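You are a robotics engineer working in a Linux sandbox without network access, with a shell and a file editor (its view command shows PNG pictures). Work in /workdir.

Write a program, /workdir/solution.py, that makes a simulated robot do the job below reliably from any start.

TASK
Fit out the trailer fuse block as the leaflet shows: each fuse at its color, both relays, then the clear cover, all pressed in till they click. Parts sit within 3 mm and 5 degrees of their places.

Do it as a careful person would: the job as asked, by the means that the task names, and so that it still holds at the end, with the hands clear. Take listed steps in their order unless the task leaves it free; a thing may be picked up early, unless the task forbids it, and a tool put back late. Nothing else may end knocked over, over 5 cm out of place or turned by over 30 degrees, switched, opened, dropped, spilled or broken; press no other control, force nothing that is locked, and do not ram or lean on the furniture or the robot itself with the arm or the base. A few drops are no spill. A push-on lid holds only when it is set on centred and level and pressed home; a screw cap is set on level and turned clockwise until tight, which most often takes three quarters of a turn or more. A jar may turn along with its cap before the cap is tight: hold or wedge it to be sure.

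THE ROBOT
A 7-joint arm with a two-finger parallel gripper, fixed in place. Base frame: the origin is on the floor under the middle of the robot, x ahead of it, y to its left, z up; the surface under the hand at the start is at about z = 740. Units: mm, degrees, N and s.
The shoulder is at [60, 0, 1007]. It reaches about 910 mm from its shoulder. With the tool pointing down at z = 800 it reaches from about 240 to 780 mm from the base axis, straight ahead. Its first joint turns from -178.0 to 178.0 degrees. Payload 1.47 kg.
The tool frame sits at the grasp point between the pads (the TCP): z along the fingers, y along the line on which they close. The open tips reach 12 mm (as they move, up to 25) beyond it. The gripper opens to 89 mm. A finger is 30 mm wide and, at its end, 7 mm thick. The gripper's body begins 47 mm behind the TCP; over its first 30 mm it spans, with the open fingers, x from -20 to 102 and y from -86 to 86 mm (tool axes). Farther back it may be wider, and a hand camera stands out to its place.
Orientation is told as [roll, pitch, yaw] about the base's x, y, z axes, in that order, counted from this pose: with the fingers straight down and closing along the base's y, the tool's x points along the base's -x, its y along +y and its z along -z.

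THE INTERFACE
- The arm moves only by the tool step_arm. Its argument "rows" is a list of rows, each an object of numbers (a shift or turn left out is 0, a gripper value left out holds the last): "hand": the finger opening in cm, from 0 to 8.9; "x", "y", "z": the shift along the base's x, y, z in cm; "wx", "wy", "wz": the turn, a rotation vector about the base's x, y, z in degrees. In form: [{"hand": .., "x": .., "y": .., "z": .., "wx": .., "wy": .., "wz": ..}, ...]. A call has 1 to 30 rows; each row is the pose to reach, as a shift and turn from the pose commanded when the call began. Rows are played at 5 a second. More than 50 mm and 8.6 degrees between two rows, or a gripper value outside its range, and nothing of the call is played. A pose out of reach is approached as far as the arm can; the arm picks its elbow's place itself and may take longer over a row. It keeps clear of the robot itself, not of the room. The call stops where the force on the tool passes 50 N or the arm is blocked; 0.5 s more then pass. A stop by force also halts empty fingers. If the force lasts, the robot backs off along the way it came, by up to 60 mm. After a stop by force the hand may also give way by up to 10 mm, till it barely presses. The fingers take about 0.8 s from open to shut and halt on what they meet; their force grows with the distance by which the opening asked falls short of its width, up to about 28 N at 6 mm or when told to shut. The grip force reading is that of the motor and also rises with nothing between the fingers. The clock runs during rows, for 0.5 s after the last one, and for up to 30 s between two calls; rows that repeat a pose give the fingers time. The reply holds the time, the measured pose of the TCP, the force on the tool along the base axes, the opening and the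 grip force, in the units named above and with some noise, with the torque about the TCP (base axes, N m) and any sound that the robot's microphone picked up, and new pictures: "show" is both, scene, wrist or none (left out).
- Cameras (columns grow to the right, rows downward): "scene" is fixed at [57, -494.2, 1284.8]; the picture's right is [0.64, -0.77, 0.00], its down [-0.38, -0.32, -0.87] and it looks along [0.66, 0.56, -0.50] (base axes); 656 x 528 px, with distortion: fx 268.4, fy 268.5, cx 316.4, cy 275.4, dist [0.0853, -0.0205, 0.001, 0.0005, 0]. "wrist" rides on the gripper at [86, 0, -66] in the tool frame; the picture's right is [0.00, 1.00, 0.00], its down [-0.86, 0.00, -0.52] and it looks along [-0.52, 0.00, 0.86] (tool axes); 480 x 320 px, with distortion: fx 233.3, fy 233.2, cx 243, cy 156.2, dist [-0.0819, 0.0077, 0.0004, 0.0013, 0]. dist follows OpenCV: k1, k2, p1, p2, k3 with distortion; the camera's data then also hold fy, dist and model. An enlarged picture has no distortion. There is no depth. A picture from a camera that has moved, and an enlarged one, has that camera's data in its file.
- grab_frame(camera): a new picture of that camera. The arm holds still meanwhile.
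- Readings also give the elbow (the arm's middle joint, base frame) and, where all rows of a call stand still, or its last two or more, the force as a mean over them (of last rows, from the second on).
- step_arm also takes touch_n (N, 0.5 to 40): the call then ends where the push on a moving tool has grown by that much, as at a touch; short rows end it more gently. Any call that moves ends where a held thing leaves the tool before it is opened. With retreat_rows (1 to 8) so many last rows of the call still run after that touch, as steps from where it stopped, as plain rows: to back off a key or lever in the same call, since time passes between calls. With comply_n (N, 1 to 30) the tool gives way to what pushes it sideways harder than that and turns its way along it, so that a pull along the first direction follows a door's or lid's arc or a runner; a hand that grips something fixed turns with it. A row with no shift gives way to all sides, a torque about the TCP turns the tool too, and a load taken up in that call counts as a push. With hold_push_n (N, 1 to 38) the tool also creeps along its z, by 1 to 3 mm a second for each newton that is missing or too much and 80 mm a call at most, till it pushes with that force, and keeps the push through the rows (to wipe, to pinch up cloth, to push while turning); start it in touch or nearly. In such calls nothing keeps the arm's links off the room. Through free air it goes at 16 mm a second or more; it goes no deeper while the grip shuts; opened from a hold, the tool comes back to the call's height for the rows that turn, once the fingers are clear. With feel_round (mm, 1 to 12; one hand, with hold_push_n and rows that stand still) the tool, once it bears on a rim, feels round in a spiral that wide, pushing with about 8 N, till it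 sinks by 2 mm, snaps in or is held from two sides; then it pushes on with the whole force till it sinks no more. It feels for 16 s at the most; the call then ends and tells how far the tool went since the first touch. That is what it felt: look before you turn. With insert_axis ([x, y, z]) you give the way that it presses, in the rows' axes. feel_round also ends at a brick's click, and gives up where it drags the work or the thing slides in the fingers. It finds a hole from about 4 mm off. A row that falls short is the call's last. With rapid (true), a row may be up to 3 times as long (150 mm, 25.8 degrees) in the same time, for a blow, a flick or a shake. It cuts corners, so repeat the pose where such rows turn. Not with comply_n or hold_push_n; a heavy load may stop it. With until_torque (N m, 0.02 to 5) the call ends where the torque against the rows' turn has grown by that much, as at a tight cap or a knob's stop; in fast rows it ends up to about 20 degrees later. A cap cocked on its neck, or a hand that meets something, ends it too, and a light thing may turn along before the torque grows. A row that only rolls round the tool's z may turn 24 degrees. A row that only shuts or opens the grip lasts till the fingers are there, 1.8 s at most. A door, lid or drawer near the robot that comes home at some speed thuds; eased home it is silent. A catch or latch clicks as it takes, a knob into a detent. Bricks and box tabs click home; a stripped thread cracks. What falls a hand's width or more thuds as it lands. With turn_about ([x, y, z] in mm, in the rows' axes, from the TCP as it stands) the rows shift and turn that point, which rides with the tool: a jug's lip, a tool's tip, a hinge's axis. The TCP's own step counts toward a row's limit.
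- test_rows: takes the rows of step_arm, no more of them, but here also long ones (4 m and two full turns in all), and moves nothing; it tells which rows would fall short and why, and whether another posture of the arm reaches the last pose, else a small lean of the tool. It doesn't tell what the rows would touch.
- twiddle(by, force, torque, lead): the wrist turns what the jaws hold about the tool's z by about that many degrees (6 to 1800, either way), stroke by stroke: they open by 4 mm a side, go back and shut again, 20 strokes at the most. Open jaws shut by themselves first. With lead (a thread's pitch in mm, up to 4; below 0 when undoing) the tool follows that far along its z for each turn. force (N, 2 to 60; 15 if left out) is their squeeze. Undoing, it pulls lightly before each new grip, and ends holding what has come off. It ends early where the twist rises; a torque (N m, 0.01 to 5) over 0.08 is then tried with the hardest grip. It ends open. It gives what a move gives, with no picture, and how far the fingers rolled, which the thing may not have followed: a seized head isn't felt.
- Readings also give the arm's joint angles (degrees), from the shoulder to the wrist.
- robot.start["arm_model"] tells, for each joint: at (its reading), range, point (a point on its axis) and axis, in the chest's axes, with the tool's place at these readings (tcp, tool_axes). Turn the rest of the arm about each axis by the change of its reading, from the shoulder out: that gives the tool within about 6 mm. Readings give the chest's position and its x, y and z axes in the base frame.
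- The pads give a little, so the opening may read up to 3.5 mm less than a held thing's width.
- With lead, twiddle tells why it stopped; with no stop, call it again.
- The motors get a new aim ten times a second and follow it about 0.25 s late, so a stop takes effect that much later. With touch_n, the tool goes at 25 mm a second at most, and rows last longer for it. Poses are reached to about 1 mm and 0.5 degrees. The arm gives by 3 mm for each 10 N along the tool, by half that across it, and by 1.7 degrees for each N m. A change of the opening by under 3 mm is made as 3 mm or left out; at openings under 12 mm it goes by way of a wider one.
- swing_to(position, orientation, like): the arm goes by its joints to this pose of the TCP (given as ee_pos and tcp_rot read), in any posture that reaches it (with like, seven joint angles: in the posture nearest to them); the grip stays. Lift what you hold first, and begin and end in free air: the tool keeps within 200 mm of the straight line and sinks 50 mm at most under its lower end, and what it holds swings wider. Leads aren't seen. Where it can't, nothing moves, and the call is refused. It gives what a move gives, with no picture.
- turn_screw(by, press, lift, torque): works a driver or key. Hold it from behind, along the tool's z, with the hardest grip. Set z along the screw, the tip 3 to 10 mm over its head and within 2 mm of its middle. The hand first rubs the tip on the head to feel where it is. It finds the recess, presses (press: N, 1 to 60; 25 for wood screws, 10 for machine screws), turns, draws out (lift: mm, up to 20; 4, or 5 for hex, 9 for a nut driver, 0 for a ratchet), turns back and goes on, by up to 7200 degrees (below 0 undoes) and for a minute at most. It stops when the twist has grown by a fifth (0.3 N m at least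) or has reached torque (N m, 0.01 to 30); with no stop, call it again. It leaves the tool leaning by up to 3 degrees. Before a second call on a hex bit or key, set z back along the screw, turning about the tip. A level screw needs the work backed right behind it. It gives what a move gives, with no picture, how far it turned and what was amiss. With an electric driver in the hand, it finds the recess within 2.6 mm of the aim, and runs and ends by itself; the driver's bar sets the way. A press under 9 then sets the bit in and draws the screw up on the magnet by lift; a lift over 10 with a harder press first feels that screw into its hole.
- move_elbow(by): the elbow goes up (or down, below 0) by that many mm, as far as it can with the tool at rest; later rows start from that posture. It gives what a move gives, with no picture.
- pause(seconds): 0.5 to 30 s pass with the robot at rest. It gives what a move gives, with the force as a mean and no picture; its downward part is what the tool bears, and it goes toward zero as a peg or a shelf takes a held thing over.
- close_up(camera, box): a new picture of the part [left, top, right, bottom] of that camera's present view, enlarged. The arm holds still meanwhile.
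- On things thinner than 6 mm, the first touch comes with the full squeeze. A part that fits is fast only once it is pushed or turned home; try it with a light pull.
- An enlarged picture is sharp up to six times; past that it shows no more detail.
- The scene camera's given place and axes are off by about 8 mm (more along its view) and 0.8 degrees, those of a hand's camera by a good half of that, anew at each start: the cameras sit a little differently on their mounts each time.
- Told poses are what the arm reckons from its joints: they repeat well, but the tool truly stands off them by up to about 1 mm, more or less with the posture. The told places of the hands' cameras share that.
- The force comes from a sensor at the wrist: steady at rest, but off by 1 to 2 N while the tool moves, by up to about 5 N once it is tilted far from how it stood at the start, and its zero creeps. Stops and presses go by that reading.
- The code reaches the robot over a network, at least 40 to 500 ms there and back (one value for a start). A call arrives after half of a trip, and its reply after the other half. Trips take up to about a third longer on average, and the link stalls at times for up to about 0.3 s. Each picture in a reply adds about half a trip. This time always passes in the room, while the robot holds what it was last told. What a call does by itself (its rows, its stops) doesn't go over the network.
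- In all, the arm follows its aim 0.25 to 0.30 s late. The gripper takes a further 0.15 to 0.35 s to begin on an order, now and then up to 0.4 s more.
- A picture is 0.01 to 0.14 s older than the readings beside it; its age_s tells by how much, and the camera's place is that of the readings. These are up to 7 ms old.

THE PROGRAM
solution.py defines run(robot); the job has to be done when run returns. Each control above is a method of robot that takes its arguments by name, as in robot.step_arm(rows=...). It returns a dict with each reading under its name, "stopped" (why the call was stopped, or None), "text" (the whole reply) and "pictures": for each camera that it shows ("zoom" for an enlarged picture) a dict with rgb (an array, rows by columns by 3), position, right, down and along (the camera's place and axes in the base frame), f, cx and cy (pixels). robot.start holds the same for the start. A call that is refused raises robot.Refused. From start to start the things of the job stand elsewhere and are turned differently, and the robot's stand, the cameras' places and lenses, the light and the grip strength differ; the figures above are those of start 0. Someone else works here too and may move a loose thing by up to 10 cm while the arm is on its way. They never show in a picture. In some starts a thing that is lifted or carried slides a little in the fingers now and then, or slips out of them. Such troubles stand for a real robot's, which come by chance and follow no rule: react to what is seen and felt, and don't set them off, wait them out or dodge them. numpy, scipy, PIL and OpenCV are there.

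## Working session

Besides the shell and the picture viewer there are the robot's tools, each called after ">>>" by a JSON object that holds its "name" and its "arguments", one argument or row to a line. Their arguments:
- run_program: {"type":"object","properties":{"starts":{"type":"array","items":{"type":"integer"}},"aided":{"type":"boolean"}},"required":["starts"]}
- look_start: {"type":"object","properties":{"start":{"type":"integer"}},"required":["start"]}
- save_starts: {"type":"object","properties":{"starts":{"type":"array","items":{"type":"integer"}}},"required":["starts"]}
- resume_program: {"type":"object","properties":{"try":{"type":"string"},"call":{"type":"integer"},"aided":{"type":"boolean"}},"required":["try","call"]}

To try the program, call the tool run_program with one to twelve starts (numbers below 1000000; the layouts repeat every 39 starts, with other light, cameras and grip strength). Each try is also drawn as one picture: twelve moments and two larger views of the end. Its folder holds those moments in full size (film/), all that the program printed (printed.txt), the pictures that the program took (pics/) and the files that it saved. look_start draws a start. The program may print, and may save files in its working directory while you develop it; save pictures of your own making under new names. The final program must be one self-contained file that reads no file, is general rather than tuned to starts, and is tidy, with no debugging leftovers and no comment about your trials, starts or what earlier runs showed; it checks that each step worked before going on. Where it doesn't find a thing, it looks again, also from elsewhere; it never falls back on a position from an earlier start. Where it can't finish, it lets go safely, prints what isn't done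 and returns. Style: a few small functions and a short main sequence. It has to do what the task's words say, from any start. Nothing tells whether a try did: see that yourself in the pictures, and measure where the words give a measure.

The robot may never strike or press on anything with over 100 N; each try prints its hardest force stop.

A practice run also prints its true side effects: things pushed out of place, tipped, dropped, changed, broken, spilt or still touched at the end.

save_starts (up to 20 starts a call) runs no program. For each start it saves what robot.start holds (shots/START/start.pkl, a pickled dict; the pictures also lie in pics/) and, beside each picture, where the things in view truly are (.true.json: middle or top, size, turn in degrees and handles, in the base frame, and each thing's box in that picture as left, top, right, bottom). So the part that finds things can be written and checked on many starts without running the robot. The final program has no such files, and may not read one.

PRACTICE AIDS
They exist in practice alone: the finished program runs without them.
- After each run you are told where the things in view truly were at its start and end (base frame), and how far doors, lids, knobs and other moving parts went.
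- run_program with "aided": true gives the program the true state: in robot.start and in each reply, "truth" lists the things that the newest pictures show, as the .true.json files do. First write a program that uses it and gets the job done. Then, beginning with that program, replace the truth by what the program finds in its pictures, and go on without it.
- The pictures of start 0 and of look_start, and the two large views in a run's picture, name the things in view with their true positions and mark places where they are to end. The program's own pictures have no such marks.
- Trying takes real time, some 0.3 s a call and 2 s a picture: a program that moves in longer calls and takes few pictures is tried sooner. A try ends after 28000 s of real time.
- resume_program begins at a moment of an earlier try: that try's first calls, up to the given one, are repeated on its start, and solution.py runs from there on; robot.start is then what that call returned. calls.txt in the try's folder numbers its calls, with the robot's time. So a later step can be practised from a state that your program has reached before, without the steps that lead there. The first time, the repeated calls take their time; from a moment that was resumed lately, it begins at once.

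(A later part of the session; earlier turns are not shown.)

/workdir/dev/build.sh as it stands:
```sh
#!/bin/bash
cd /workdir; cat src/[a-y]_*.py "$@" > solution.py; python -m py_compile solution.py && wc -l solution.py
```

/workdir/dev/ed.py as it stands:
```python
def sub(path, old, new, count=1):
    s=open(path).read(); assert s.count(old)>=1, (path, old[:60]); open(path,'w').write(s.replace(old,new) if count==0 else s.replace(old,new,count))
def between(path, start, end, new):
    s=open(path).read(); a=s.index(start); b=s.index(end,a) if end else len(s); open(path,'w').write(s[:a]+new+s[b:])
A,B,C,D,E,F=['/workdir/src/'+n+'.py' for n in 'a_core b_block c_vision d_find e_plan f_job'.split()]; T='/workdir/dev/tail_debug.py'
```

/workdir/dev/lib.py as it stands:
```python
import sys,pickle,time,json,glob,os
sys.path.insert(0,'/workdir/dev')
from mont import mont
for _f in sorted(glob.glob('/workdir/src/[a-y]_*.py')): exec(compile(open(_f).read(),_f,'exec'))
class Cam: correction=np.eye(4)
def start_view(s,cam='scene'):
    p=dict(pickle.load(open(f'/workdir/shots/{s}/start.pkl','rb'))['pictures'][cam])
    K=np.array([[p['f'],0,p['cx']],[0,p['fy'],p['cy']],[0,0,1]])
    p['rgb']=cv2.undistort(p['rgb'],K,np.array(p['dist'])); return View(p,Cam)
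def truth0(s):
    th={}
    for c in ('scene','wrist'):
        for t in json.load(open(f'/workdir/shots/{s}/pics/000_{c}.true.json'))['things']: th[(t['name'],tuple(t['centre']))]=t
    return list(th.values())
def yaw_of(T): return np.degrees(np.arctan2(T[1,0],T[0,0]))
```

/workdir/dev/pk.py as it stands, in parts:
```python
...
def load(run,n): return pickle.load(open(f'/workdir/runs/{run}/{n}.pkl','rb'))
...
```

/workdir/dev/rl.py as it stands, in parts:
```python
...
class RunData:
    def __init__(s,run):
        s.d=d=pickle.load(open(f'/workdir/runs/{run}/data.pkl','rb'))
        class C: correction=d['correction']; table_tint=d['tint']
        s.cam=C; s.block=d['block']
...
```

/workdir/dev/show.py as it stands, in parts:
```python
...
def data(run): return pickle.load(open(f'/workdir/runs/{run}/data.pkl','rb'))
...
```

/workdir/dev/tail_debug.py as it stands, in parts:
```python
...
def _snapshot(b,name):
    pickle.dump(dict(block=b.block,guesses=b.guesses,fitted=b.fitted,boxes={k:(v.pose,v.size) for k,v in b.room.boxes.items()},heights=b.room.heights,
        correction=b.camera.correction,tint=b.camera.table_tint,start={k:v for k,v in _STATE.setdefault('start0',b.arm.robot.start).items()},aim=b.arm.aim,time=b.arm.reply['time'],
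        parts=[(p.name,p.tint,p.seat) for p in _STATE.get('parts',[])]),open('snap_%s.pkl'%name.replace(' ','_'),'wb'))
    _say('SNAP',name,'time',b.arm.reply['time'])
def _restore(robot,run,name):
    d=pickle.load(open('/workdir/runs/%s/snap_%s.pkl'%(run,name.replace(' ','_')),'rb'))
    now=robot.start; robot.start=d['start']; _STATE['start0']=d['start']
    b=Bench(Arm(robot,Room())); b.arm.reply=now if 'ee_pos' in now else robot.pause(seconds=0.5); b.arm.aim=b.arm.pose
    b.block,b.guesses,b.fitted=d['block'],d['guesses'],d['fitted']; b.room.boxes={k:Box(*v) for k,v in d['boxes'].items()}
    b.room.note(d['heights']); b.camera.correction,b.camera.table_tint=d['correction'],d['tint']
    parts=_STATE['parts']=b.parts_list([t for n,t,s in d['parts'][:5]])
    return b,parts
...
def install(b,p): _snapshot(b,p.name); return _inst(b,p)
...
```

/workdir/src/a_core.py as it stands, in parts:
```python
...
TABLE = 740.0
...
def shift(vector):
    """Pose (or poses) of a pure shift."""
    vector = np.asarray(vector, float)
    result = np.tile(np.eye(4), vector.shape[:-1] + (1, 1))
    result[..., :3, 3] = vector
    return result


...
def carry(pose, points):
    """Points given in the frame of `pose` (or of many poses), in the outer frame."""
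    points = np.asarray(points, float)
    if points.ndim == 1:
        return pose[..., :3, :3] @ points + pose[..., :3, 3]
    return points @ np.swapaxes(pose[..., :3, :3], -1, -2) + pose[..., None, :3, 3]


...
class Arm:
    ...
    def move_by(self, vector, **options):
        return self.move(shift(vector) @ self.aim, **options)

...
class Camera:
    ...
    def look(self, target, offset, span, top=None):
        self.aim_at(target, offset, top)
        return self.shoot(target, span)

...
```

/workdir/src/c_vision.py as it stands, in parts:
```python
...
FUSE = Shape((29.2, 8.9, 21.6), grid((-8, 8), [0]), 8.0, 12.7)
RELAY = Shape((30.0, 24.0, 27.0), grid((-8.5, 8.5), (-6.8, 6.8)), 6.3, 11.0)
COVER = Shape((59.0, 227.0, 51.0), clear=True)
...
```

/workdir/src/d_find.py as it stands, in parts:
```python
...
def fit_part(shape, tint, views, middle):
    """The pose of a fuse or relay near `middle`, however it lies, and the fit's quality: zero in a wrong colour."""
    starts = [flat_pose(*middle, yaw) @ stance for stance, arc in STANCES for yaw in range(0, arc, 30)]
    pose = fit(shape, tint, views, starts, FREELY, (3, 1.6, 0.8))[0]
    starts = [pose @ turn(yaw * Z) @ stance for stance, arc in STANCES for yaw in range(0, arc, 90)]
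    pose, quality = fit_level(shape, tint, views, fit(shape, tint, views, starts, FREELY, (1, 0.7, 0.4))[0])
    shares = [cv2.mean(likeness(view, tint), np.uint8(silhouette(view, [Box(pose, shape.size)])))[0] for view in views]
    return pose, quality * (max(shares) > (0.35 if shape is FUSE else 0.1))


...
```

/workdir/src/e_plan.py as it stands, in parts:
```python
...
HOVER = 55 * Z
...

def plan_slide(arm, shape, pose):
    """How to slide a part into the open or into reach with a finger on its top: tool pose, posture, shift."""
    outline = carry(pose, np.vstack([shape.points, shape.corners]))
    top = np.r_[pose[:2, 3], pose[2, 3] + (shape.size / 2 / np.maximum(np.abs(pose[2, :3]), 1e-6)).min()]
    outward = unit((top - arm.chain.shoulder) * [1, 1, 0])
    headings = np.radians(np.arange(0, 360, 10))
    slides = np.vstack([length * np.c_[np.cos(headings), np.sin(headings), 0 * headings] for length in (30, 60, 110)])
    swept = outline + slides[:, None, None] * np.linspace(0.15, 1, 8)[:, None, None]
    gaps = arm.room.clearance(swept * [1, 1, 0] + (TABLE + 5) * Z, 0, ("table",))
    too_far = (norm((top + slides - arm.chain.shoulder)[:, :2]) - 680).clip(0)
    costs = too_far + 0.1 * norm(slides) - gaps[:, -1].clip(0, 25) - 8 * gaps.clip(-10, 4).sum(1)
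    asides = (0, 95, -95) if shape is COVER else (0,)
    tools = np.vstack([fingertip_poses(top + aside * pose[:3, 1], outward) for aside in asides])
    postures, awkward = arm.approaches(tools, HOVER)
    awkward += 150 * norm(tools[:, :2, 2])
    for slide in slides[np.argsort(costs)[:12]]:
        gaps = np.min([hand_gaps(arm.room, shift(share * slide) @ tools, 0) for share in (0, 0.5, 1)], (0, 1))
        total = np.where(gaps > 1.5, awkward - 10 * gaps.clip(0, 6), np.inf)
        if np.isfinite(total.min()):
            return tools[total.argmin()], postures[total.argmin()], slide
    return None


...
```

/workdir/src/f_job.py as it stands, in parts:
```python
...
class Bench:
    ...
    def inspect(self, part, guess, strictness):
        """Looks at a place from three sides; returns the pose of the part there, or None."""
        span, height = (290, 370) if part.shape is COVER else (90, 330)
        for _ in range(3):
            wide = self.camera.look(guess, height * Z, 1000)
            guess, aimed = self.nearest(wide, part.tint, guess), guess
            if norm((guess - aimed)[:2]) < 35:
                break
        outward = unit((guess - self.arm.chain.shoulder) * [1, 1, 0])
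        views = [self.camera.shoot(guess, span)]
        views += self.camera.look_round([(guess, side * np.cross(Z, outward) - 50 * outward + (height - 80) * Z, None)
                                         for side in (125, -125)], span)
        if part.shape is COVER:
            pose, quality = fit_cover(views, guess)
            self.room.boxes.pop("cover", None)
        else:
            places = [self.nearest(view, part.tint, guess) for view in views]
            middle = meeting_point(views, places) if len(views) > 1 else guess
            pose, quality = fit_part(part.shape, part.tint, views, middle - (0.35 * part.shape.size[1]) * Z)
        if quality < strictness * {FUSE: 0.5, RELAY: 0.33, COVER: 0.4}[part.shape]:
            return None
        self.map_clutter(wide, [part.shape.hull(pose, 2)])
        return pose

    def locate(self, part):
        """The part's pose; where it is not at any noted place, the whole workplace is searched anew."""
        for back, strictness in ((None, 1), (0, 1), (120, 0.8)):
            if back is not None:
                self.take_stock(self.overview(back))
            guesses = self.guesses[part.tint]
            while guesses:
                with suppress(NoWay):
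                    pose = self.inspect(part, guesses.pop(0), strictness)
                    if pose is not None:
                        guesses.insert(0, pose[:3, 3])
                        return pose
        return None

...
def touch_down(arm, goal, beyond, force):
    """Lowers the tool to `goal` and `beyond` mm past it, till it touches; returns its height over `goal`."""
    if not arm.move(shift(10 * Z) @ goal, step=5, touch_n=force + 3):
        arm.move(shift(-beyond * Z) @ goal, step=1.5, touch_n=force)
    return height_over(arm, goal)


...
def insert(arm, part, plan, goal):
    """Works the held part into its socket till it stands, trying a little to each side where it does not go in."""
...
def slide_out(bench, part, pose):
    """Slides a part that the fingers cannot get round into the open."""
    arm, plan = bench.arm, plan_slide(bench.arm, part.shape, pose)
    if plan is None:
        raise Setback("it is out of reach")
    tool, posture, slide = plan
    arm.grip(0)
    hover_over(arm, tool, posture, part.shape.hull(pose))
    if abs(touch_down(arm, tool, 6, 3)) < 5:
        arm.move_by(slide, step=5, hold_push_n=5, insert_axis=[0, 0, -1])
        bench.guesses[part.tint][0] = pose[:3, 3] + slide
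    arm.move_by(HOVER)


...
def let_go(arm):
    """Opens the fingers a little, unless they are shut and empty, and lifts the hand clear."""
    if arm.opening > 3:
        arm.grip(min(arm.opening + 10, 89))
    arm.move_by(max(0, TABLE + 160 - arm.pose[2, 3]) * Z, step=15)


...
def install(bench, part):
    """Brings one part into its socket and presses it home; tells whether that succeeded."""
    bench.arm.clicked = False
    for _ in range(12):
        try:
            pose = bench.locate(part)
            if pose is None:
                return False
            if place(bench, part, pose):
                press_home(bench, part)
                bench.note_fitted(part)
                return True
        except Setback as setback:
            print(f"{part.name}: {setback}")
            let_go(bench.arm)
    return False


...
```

```bash
cd /workdir && python - <<'EOF'
import sys; sys.path.insert(0,'/workdir/dev')
from ed import *
sub(D,'''    return pose, quality * (max(shares) > (0.35 if shape is FUSE else 0.1))
''','''    return pose, quality * (max(shares) > 0.35 if shape is FUSE else np.median(shares) > 0.45)
''')
sub(F,'''{FUSE: 0.5, RELAY: 0.33, COVER: 0.4}''','''{FUSE: 0.5, RELAY: 0.36, COVER: 0.4}''')
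sub(F,'''    for _ in range(12):
        try:
            pose = bench.locate(part)
''','''    for attempt in range(1, 17):
        try:
            pose = bench.locate(part, afresh=attempt % 5 == 0)
''')
sub(F,'''    def locate(self, part):
        """The part's pose; where it is not at any noted place, the whole workplace is searched anew."""
        for back, strictness in ((None, 1), (0, 1), (120, 0.8)):
''','''    def locate(self, part, afresh):
        """The part's pose; where it is not at any noted place, or if asked, the whole workplace is searched anew."""
        for back, strictness in ((None, 1), (0, 1), (120, 0.8))[afresh:]:
''')
sub(E,'''def plan_slide(arm, shape, pose):
    """How to slide a part into the open or into reach with a finger on its top: tool pose, posture, shift."""
    outline = carry(pose, np.vstack([shape.points, shape.corners]))
    top = np.r_[pose[:2, 3], pose[2, 3] + (shape.size / 2 / np.maximum(np.abs(pose[2, :3]), 1e-6)).min()]
''','''def hollow_depth(shape, pose):
    """How far a finger can go down into the part, as it can into a cover that is upside down."""
    return shape.size[2] - 3 if shape is COVER and pose[2, 2] < -0.8 else 0


def plan_slide(arm, shape, pose):
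    """How to slide a part into the open or into reach with a finger on it: tool pose, posture, shift."""
    outline = carry(pose, np.vstack([shape.points, shape.corners]))
    rise = (shape.size / 2 / np.maximum(np.abs(pose[2, :3]), 1e-6)).min() - hollow_depth(shape, pose)
    top = pose[:3, 3] + rise * Z
''')
sub(F,'''    if abs(touch_down(arm, tool, 6, 3)) < 5:
        arm.move_by(slide''','''    if -5 < touch_down(arm, tool, 6, 3) < 5 + hollow_depth(part.shape, pose):
        arm.move_by(slide''')
sub(F,'''        bench.guesses[part.tint][0] = pose[:3, 3] + slide
    arm.move_by(HOVER)
''','''        bench.guesses[part.tint][0] = pose[:3, 3] + slide
    arm.move_by(HOVER + hollow_depth(part.shape, pose) * Z)
''')
sub('/workdir/dev/tail_debug.py',"correction=b.camera.correction,tint=b.camera.table_tint,start=","correction=b.camera.correction,tint=b.camera.table_tint,grey=b.camera.table_grey,start=")
sub('/workdir/dev/tail_debug.py',"b.camera.correction,b.camera.table_tint=d['correction'],d['tint']","b.camera.correction,b.camera.table_tint=d['correction'],d['tint']; b.camera.table_grey=d.get('grey') or np.median([np.median(p[0]['rgb'].mean(-1)) for p in pickle.load(open('/workdir/runs/%s/data.pkl'%run,'rb'))['pics'][1:7]])")
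sub('/workdir/dev/rl.py',"class C: correction=d['correction']; table_tint=d['tint']","class C: correction=d['correction']; table_tint=d['tint']; table_grey=np.median([np.median(p[0]['rgb'].mean(-1)) for p in d['pics'][1:7]])")
EOF
cat > dev/exp8.py <<'EOF'

# resume after a drop: param = run;part name ; carries on to the end
def _experiment(robot):
    run,name=open('/workdir/dev/param.txt').read().strip().split(';')
    b,parts=_restore(robot,run,name)
    k=[p.name for p in parts].index(name); part=parts[k]
    b.guesses[part.tint][0]=np.r_[b.arm.pose[:2,3],TABLE+25]
    let_go(b.arm); print(install(b,part)); let_go(b.arm)
    b.camera.look(b.block[:3,3]+40*Z,330*Z,500)
EOF
for s in 84 92 97; do n=$(grep -n "^DROP" runs/051_start$s/log.txt | tail -1 | cut -d: -f1); tail -n +$n runs/051_start$s/log.txt | head -12 | cut -c1-110; grep -c REFUSED runs/051_start$s/log.txt; done; echo "051_start97;cover" > dev/param.txt; dev/build.sh dev/tail_debug.py dev/exp8.py
```

```text
DROP 6 [-0.1, -72.3, 132.6]
    . 608 step_  987.0 [631.1, 329.4, 872.5] [0.0, -23.9, -44.9] F [-0.3, 0.2, 0.9] w 43.9 [34, 40, 4, 78, -30
    . 609 step_  989.0 [631.1, 329.4, 872.5] [0.0, -23.9, -44.9] F [-0.2, 0.2, 1.0] w 0.0 [34, 40, 4, 78, -30,
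    . 610 step_  990.5 [631.1, 329.4, 872.5] [0.0, -23.9, -44.9] F [-0.2, 0.1, 1.1] w 0.0 [34, 40, 4, 78, -30,
    . 611 step_  991.8 [631.4, 329.7, 899.9] [0.0, -23.9, -44.9] F [-0.3, 0.2, 1.0] w 0.0 [34, 39, 4, 77, -30,
    . 612 swing  994.4 [584.3, 287.7, 1007.6] [0.1, 16.3, -150.8] F [-0.2, 0.2, 1.0] w 0.0 [31, 12, -2, 101, 1
    . 613 step_  995.4 [584.5, 288.0, 1007.4] [0.2, 16.3, -150.7] F [-0.1, 0.3, 1.0] w 0.0 [31, 12, -2, 101, 1
    . 616 swing  997.3 [555.5, 303.9, 955.7] [16.8, 17.0, -148.0] F [-0.1, 0.4, 1.1] w 0.0 [36, 12, 1, 110, -2
    . 617 swing  998.6 [515.1, 342.0, 917.8] [29.2, 23.3, -138.8] F [0.1, 0.4, 1.2] w 0.0 [45, 12, 0, 118, -51
    . 618 step_  999.7 [515.2, 342.0, 917.7] [29.1, 23.3, -138.9] F [0.2, 0.2, 1.1] w 0.0 [45, 12, 0, 118, -51
    . 620 swing  1001.5 [524.8, 277.9, 891.2] [10.6, 10.2, -148.9] F [0.0, 0.4, 0.8] w 0.0 [32, 12, 2, 118, -1
    . 621 swing  1003.2 [544.8, 241.2, 891.1] [-10.5, 10.5, -154.2] F [-0.1, 0.2, 1.1] w 0.0 [26, 12, -3, 118,
0
DROP 5 [-79.5, -106.0, 149.5]
    . 687 step_  1211.1 [451.0, -246.6, 889.4] [34.2, 11.8, 71.5] F [-1.7, 1.0, -0.3] w 44.0 [-23, 30, -3, 90,
    . 688 step_  1213.7 [450.9, -246.6, 889.5] [34.2, 11.8, 71.5] F [-1.7, 1.0, -0.2] w 0.0 [-23, 30, -3, 90, 
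    . 689 swing  1215.0 [467.9, -234.4, 887.8] [28.4, -11.0, 75.5] F [-1.8, 0.7, 0.0] w 0.0 [-33, 30, 3, 89, 0
    . 690 swing  1216.4 [500.2, -221.0, 884.0] [14.6, -34.7, 80.9] F [-2.4, 0.5, 0.1] w 0.0 [-43, 33, 8, 88, 1
    . 691 swing  1217.7 [530.9, -200.4, 871.3] [-0.2, -52.0, 90.5] F [-2.6, -0.2, 1.0] w 0.0 [-41, 40, 1, 84, 
    . 692 step_  1219.3 [530.7, -200.4, 871.1] [-0.1, -52.0, 90.3] F [-2.7, 0.2, 0.9] w 0.0 [-41, 40, 1, 84, 3
    . 693 step_  1220.7 [529.7, -201.0, 900.3] [-0.2, -51.9, 90.3] F [-2.7, 0.0, 0.8] w 0.0 [-41, 37, 1, 84, 3
    . 694 swing  1222.3 [498.9, -183.8, 946.1] [-11.4, -16.8, 123.2] F [-1.7, 0.0, 0.4] w 0.0 [-32, 10, 1, 109
    . 695 swing  1223.9 [470.0, -158.9, 1007.4] [0.1, 16.3, 159.1] F [-0.9, -0.8, -0.4] w 0.0 [-21, -19, 0, 13
    . 696 step_  1225.1 [470.3, -159.1, 1007.4] [0.0, 16.2, 158.9] F [-0.9, -1.1, -0.1] w 0.0 [-21, -19, 0, 13
    . 699 swing  1227.6 [464.1, -119.5, 959.3] [16.0, 15.7, 162.0] F [-0.6, -0.7, 0.0] w 0.0 [-10, -17, 0, 140
0
DROP 7 [56.7, -133.1, 172.1]
    . 663 step_  1164.7 [643.7, 397.7, 912.1] [-2.1, -38.5, -38.9] F [-0.7, 1.6, 0.8] w 72.8 [45, 52, 2, 56, -
    . 664 step_  1167.2 [643.8, 397.7, 912.1] [-2.1, -38.5, -38.9] F [-0.5, 1.3, 0.8] w 0.0 [45, 52, 2, 56, -4
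    . 665 swing  1168.4 [577.9, 455.9, 899.4] [5.3, -34.3, -47.4] F [-0.7, 1.5, 0.1] w 0.0 [50, 49, 4, 61, -39
    . 666 swing  1170.3 [487.4, 474.3, 870.3] [-0.2, -33.9, -45.2] F [-0.3, 1.3, 0.8] w 0.0 [55, 46, 6, 70, -3
    . 667 step_  1172.7 [485.8, 475.5, 869.3] [-0.2, -33.9, -45.1] F [-0.3, 1.2, 0.6] w 0.0 [56, 46, 6, 70, -3
    . 668 step_  1174.2 [486.0, 475.3, 900.1] [-0.2, -33.9, -45.1] F [-0.4, 1.5, 0.4] w 0.0 [56, 44, 6, 68, -3
    . 669 swing  1176.0 [473.1, 446.6, 970.9] [14.2, -7.7, -89.1] F [-0.6, 1.2, 0.2] w 0.0 [50, 25, 4, 86, -19
    . 670 swing  1177.5 [462.7, 405.7, 1047.3] [0.0, 16.0, -134.8] F [0.0, 0.6, -0.5] w 0.0 [44, 6, 1, 102, 0,
    . 671 step_  1178.7 [462.7, 406.4, 1047.4] [0.1, 16.1, -134.8] F [-0.1, 0.7, -0.8] w 0.0 [44, 6, 1, 102, 0
    . 674 swing  1181.2 [376.0, 443.1, 966.6] [25.3, 23.2, -124.3] F [-0.2, 1.0, -0.3] w 0.0 [56, 4, 6, 120, -
    . 675 step_  1182.4 [376.2, 442.8, 966.4] [25.3, 23.1, -124.4] F [0.1, 0.8, -0.3] w 0.0 [56, 4, 6, 120, -4
0
1543 solution.py
```

>>> {"name": "resume_program", "arguments": {
  "try": "051_start97",
  "call": 667,
  "aided": true
}}

```text
start 97: the program ran to its end; ended at 2090 s after 419 calls; force stops 2, the hardest at 50 N; side effects: none; picture: runs/052_start97/film.png
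truly, at the start (base frame, mm): red fuse middle [109.0, 646.0, 744.0], turned -148.0 degrees; yellow fuse middle [171.0, 579.0, 744.0], turned -156.0 degrees; green fuse middle [216.0, 542.0, 744.0], turned 164.0 degrees; orange fuse middle [289.0, 573.0, 744.0], turned 93.0 degrees; blue fuse middle [306.0, 457.0, 744.0], turned 50.0 degrees; relay middle [405.0, 332.0, 752.0], turned -26.0 degrees; relay middle [562.0, 213.0, 752.0], turned -16.0 degrees; fuse block cover middle [801.0, 285.0, 765.0], turned -32.0 degrees; purple fuse middle [299.0, 677.0, 765.0], turned -45.0 degrees; fuse holder middle [311.0, 665.0, 750.0], turned -45.0 degrees
truly, at the end (base frame, mm): 
False
```

```bash
cd /workdir; ls runs | tail -8; grep -v "^    \." runs/052_start97/log.txt | grep -v plan_transfer | cut -c1-220 | tail -80
```

```text
051_start109
051_start83
051_start84
051_start87
051_start92
051_start94
051_start97
052_start97
slide_out cover P([647.0, 497.0, 765.5] r[-164, -75, 0]) -> None [pic 19 call 76 cpu 0.6]
fit_cover -> (P([641.8, 508.0, 765.5] r[-162, -78, 0]), 0.59) [pic 24 call 91 cpu 3.8]
inspect cover [624.0, 516.3, 765.5] 1 -> P([641.8, 508.0, 765.5] r[-162, -78, 0]) [pic 24 call 91 cpu 4.5]
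plan_lay_out cover P([641.8, 508.0, 765.5] r[-162, -78, 0]) -> None [pic 24 call 91 cpu 19.2]
plan_slide -> (P([560.9, 579.2, 769.0] r[87, 151, 22]), [50.3, 61.6, -1.3, 50.4, -1.3, 53.1, -69.5], [-23.0, 19.3, 0.0]) [pic 24 call 91 cpu 0.6]
touch_down P([560.9, 579.2, 769.0] r[87, 151, 22]) 6 3 -> 46.10 [pic 24 call 95 cpu 0.0]
slide_out cover P([641.8, 508.0, 765.5] r[-162, -78, 0]) -> None [pic 24 call 97 cpu 0.6]
fit_cover -> (P([637.4, 518.9, 765.5] r[-160, -82, 0]), 0.59) [pic 35 call 133 cpu 3.8]
inspect cover [638.3, 519.8, 765.5] 1 -> P([637.4, 518.9, 765.5] r[-160, -82, 0]) [pic 35 call 133 cpu 4.4]
plan_lay_out cover P([637.4, 518.9, 765.5] r[-160, -82, 0]) -> None [pic 35 call 133 cpu 18.9]
plan_slide -> (P([553.6, 586.1, 769.1] r[87, 151, 22]), [51.1, 61.8, -1.4, 50.1, -1.3, 53.3, -68.8], [15.0, -26.0, 0.0]) [pic 35 call 133 cpu 0.6]
touch_down P([553.6, 586.1, 769.1] r[87, 151, 22]) 6 3 -> 45.95 [pic 35 call 137 cpu 0.0]
slide_out cover P([637.4, 518.9, 765.5] r[-160, -82, 0]) -> None [pic 35 call 139 cpu 0.6]
fit_cover -> (P([651.1, 496.0, 765.5] r[-160, -83, 0]), 0.59) [pic 40 call 154 cpu 3.5]
inspect cover [652.4, 492.9, 765.5] 1 -> P([651.1, 496.0, 765.5] r[-160, -83, 0]) [pic 40 call 154 cpu 4.0]
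plan_lay_out cover P([651.1, 496.0, 765.5] r[-160, -83, 0]) -> None [pic 40 call 154 cpu 17.2]
plan_slide -> (P([581.6, 555.6, 770.7] r[-152, -88, -23]), [47.2, 60.0, 0.1, 53.2, -2.5, 52.0, -11.5], [-19.3, 23.0, 0.0]) [pic 40 call 154 cpu 0.5]
touch_down P([581.6, 555.6, 770.7] r[-152, -88, -23]) 6 3 -> 40.36 [pic 40 call 158 cpu 0.0]
slide_out cover P([651.1, 496.0, 765.5] r[-160, -83, 0]) -> None [pic 40 call 160 cpu 0.5]
fit_cover -> (P([632.0, 518.2, 765.5] r[-160, -83, 0]), 0.57) [pic 45 call 175 cpu 3.5]
inspect cover [631.8, 518.9, 765.5] 1 -> P([632.0, 518.2, 765.5] r[-160, -83, 0]) [pic 45 call 175 cpu 4.0]
plan_lay_out cover P([632.0, 518.2, 765.5] r[-160, -83, 0]) -> None [pic 45 call 175 cpu 17.5]
plan_slide -> (P([562.9, 578.0, 770.7] r[-152, -88, -23]), [49.6, 61.6, -0.3, 50.2, -2.0, 53.3, -9.5], [-23.0, 19.3, 0.0]) [pic 45 call 175 cpu 0.5]
touch_down P([562.9, 578.0, 770.7] r[-152, -88, -23]) 6 3 -> 40.87 [pic 45 call 179 cpu 0.0]
slide_out cover P([632.0, 518.2, 765.5] r[-160, -83, 0]) -> None [pic 45 call 181 cpu 0.6]
fit_cover -> (P([612.5, 536.7, 765.5] r[-160, -83, 0]), 0.58) [pic 50 call 196 cpu 3.6]
inspect cover [609.0, 537.5, 765.5] 1 -> P([612.5, 536.7, 765.5] r[-160, -83, 0]) [pic 50 call 196 cpu 4.2]
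plan_lay_out cover P([612.5, 536.7, 765.5] r[-160, -83, 0]) -> None [pic 50 call 196 cpu 17.9]
plan_slide -> (P([543.4, 596.0, 770.7] r[-151, -87, -22]), [51.2, 62.1, 0.4, 49.3, -2.7, 53.7, -7.3], [19.3, -23.0, 0.0]) [pic 50 call 196 cpu 0.5]
touch_down P([543.4, 596.0, 770.7] r[-151, -87, -22]) 6 3 -> 40.80 [pic 50 call 200 cpu 0.0]
slide_out cover P([612.5, 536.7, 765.5] r[-160, -83, 0]) -> None [pic 50 call 202 cpu 0.6]
fit_cover -> (P([630.1, 518.6, 765.5] r[160, 83, 0]), 0.57) [pic 55 call 217 cpu 3.9]
inspect cover [631.8, 513.7, 765.5] 1 -> P([630.1, 518.6, 765.5] r[160, 83, 0]) [pic 55 call 217 cpu 4.5]
plan_lay_out cover P([630.1, 518.6, 765.5] r[160, 83, 0]) -> None [pic 55 call 217 cpu 19.0]
plan_slide -> (P([561.2, 578.5, 770.7] r[-152, -88, -23]), [49.7, 61.3, -0.3, 50.8, -2.0, 53.1, -9.4], [-23.0, 19.3, 0.0]) [pic 55 call 217 cpu 0.5]
touch_down P([561.2, 578.5, 770.7] r[-152, -88, -23]) 6 3 -> 40.98 [pic 55 call 221 cpu 0.0]
slide_out cover P([630.1, 518.6, 765.5] r[160, 83, 0]) -> None [pic 55 call 223 cpu 0.5]
fit_cover -> (P([609.9, 538.1, 765.5] r[160, 83, 0]), 0.57) [pic 66 call 259 cpu 3.4]
inspect cover [610.8, 539.5, 765.5] 1 -> P([609.9, 538.1, 765.5] r[160, 83, 0]) [pic 66 call 259 cpu 3.9]
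plan_lay_out cover P([609.9, 538.1, 765.5] r[160, 83, 0]) -> None [pic 66 call 259 cpu 15.7]
plan_slide -> (P([540.9, 597.5, 770.7] r[-151, -87, -22]), [51.5, 61.9, 0.4, 49.6, -2.7, 53.6, -7.1], [19.3, -23.0, 0.0]) [pic 66 call 259 cpu 0.5]
touch_down P([540.9, 597.5, 770.7] r[-151, -87, -22]) 6 3 -> 40.70 [pic 66 call 263 cpu 0.0]
slide_out cover P([609.9, 538.1, 765.5] r[160, 83, 0]) -> None [pic 66 call 265 cpu 0.5]
fit_cover -> (P([627.2, 520.7, 765.5] r[160, 82, 0]), 0.57) [pic 71 call 280 cpu 3.3]
inspect cover [629.1, 515.1, 765.5] 1 -> P([627.2, 520.7, 765.5] r[160, 82, 0]) [pic 71 call 280 cpu 3.8]
plan_lay_out cover P([627.2, 520.7, 765.5] r[160, 82, 0]) -> None [pic 71 call 280 cpu 18.2]
plan_slide -> (P([558.4, 580.7, 770.7] r[-152, -88, -23]), [49.6, 61.2, 0.4, 50.9, -2.8, 53.0, -8.8], [-23.0, 19.3, 0.0]) [pic 71 call 280 cpu 0.6]
touch_down P([558.4, 580.7, 770.7] r[-152, -88, -23]) 6 3 -> 40.68 [pic 71 call 284 cpu 0.0]
slide_out cover P([627.2, 520.7, 765.5] r[160, 82, 0]) -> None [pic 71 call 286 cpu 0.6]
fit_cover -> (P([606.8, 540.5, 765.5] r[160, 83, 0]), 0.57) [pic 76 call 301 cpu 3.8]
inspect cover [604.2, 539.9, 765.5] 1 -> P([606.8, 540.5, 765.5] r[160, 83, 0]) [pic 76 call 301 cpu 4.4]
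plan_lay_out cover P([606.8, 540.5, 765.5] r[160, 83, 0]) -> None [pic 76 call 301 cpu 18.9]
plan_slide -> (P([538.1, 600.2, 770.7] r[-151, -87, -22]), [51.8, 62.1, 0.4, 49.3, -2.7, 53.7, -6.8], [19.3, -23.0, 0.0]) [pic 76 call 301 cpu 0.6]
touch_down P([538.1, 600.2, 770.7] r[-151, -87, -22]) 6 3 -> 40.90 [pic 76 call 305 cpu 0.0]
slide_out cover P([606.8, 540.5, 765.5] r[160, 83, 0]) -> None [pic 76 call 307 cpu 0.6]
fit_cover -> (P([622.9, 524.8, 765.5] r[160, 82, 0]), 0.58) [pic 81 call 322 cpu 3.9]
inspect cover [626.1, 517.5, 765.5] 1 -> P([622.9, 524.8, 765.5] r[160, 82, 0]) [pic 81 call 322 cpu 4.6]
plan_lay_out cover P([622.9, 524.8, 765.5] r[160, 82, 0]) -> None [pic 81 call 322 cpu 19.3]
plan_slide -> (P([554.5, 585.3, 770.7] r[-152, -88, -22]), [50.1, 61.7, 0.4, 50.1, -2.8, 53.4, -8.4], [-23.0, 19.3, 0.0]) [pic 81 call 322 cpu 0.6]
touch_down P([554.5, 585.3, 770.7] r[-152, -88, -22]) 6 3 -> 40.69 [pic 81 call 326 cpu 0.0]
slide_out cover P([622.9, 524.8, 765.5] r[160, 82, 0]) -> None [pic 81 call 328 cpu 0.6]
fit_cover -> (P([602.3, 543.9, 765.5] r[-160, -82, 0]), 0.57) [pic 86 call 343 cpu 4.0]
inspect cover [599.9, 544.1, 765.5] 1 -> P([602.3, 543.9, 765.5] r[-160, -82, 0]) [pic 86 call 343 cpu 4.6]
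plan_lay_out cover P([602.3, 543.9, 765.5] r[-160, -82, 0]) -> None [pic 86 call 343 cpu 19.3]
plan_slide -> (P([519.3, 611.4, 769.2] r[87, 151, 22]), [54.3, 61.2, -1.5, 51.2, -1.2, 52.8, -65.6], [19.3, -23.0, 0.0]) [pic 86 call 343 cpu 0.6]
touch_down P([519.3, 611.4, 769.2] r[87, 151, 22]) 6 3 -> 46.16 [pic 86 call 347 cpu 0.0]
slide_out cover P([602.3, 543.9, 765.5] r[-160, -82, 0]) -> None [pic 86 call 349 cpu 0.6]
fit_cover -> (P([620.4, 522.7, 765.5] r[160, 82, 0]), 0.58) [pic 97 call 386 cpu 3.9]
inspect cover [620.0, 523.9, 765.5] 1 -> P([620.4, 522.7, 765.5] r[160, 82, 0]) [pic 97 call 386 cpu 4.6]
plan_lay_out cover P([620.4, 522.7, 765.5] r[160, 82, 0]) -> None [pic 97 call 386 cpu 19.7]
plan_slide -> (P([551.7, 582.9, 770.7] r[-152, -88, -22]), [50.1, 60.2, 0.4, 52.8, -2.8, 52.2, -8.3], [23.0, -19.3, 0.0]) [pic 97 call 386 cpu 0.6]
touch_down P([551.7, 582.9, 770.7] r[-152, -88, -22]) 6 3 -> 40.49 [pic 97 call 390 cpu 0.0]
slide_out cover P([620.4, 522.7, 765.5] r[160, 82, 0]) -> None [pic 97 call 392 cpu 0.6]
fit_cover -> (P([642.2, 505.9, 765.5] r[-160, -82, 0]), 0.58) [pic 102 call 407 cpu 3.9]
inspect cover [643.3, 503.4, 765.5] 1 -> P([642.2, 505.9, 765.5] r[-160, -82, 0]) [pic 102 call 407 cpu 4.5]
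plan_lay_out cover P([642.2, 505.9, 765.5] r[-160, -82, 0]) -> None [pic 102 call 407 cpu 19.3]
plan_slide -> (P([573.8, 566.8, 770.7] r[-152, -88, -23]), [48.4, 61.1, -0.2, 51.1, -2.1, 52.9, -10.7], [-23.0, 19.3, 0.0]) [pic 102 call 407 cpu 0.6]
touch_down P([573.8, 566.8, 770.7] r[-152, -88, -23]) 6 3 -> 40.56 [pic 102 call 411 cpu 0.0]
slide_out cover P([642.2, 505.9, 765.5] r[-160, -82, 0]) -> None [pic 102 call 413 cpu 0.6]
install cover -> False [pic 102 call 413 cpu 388.9]
```

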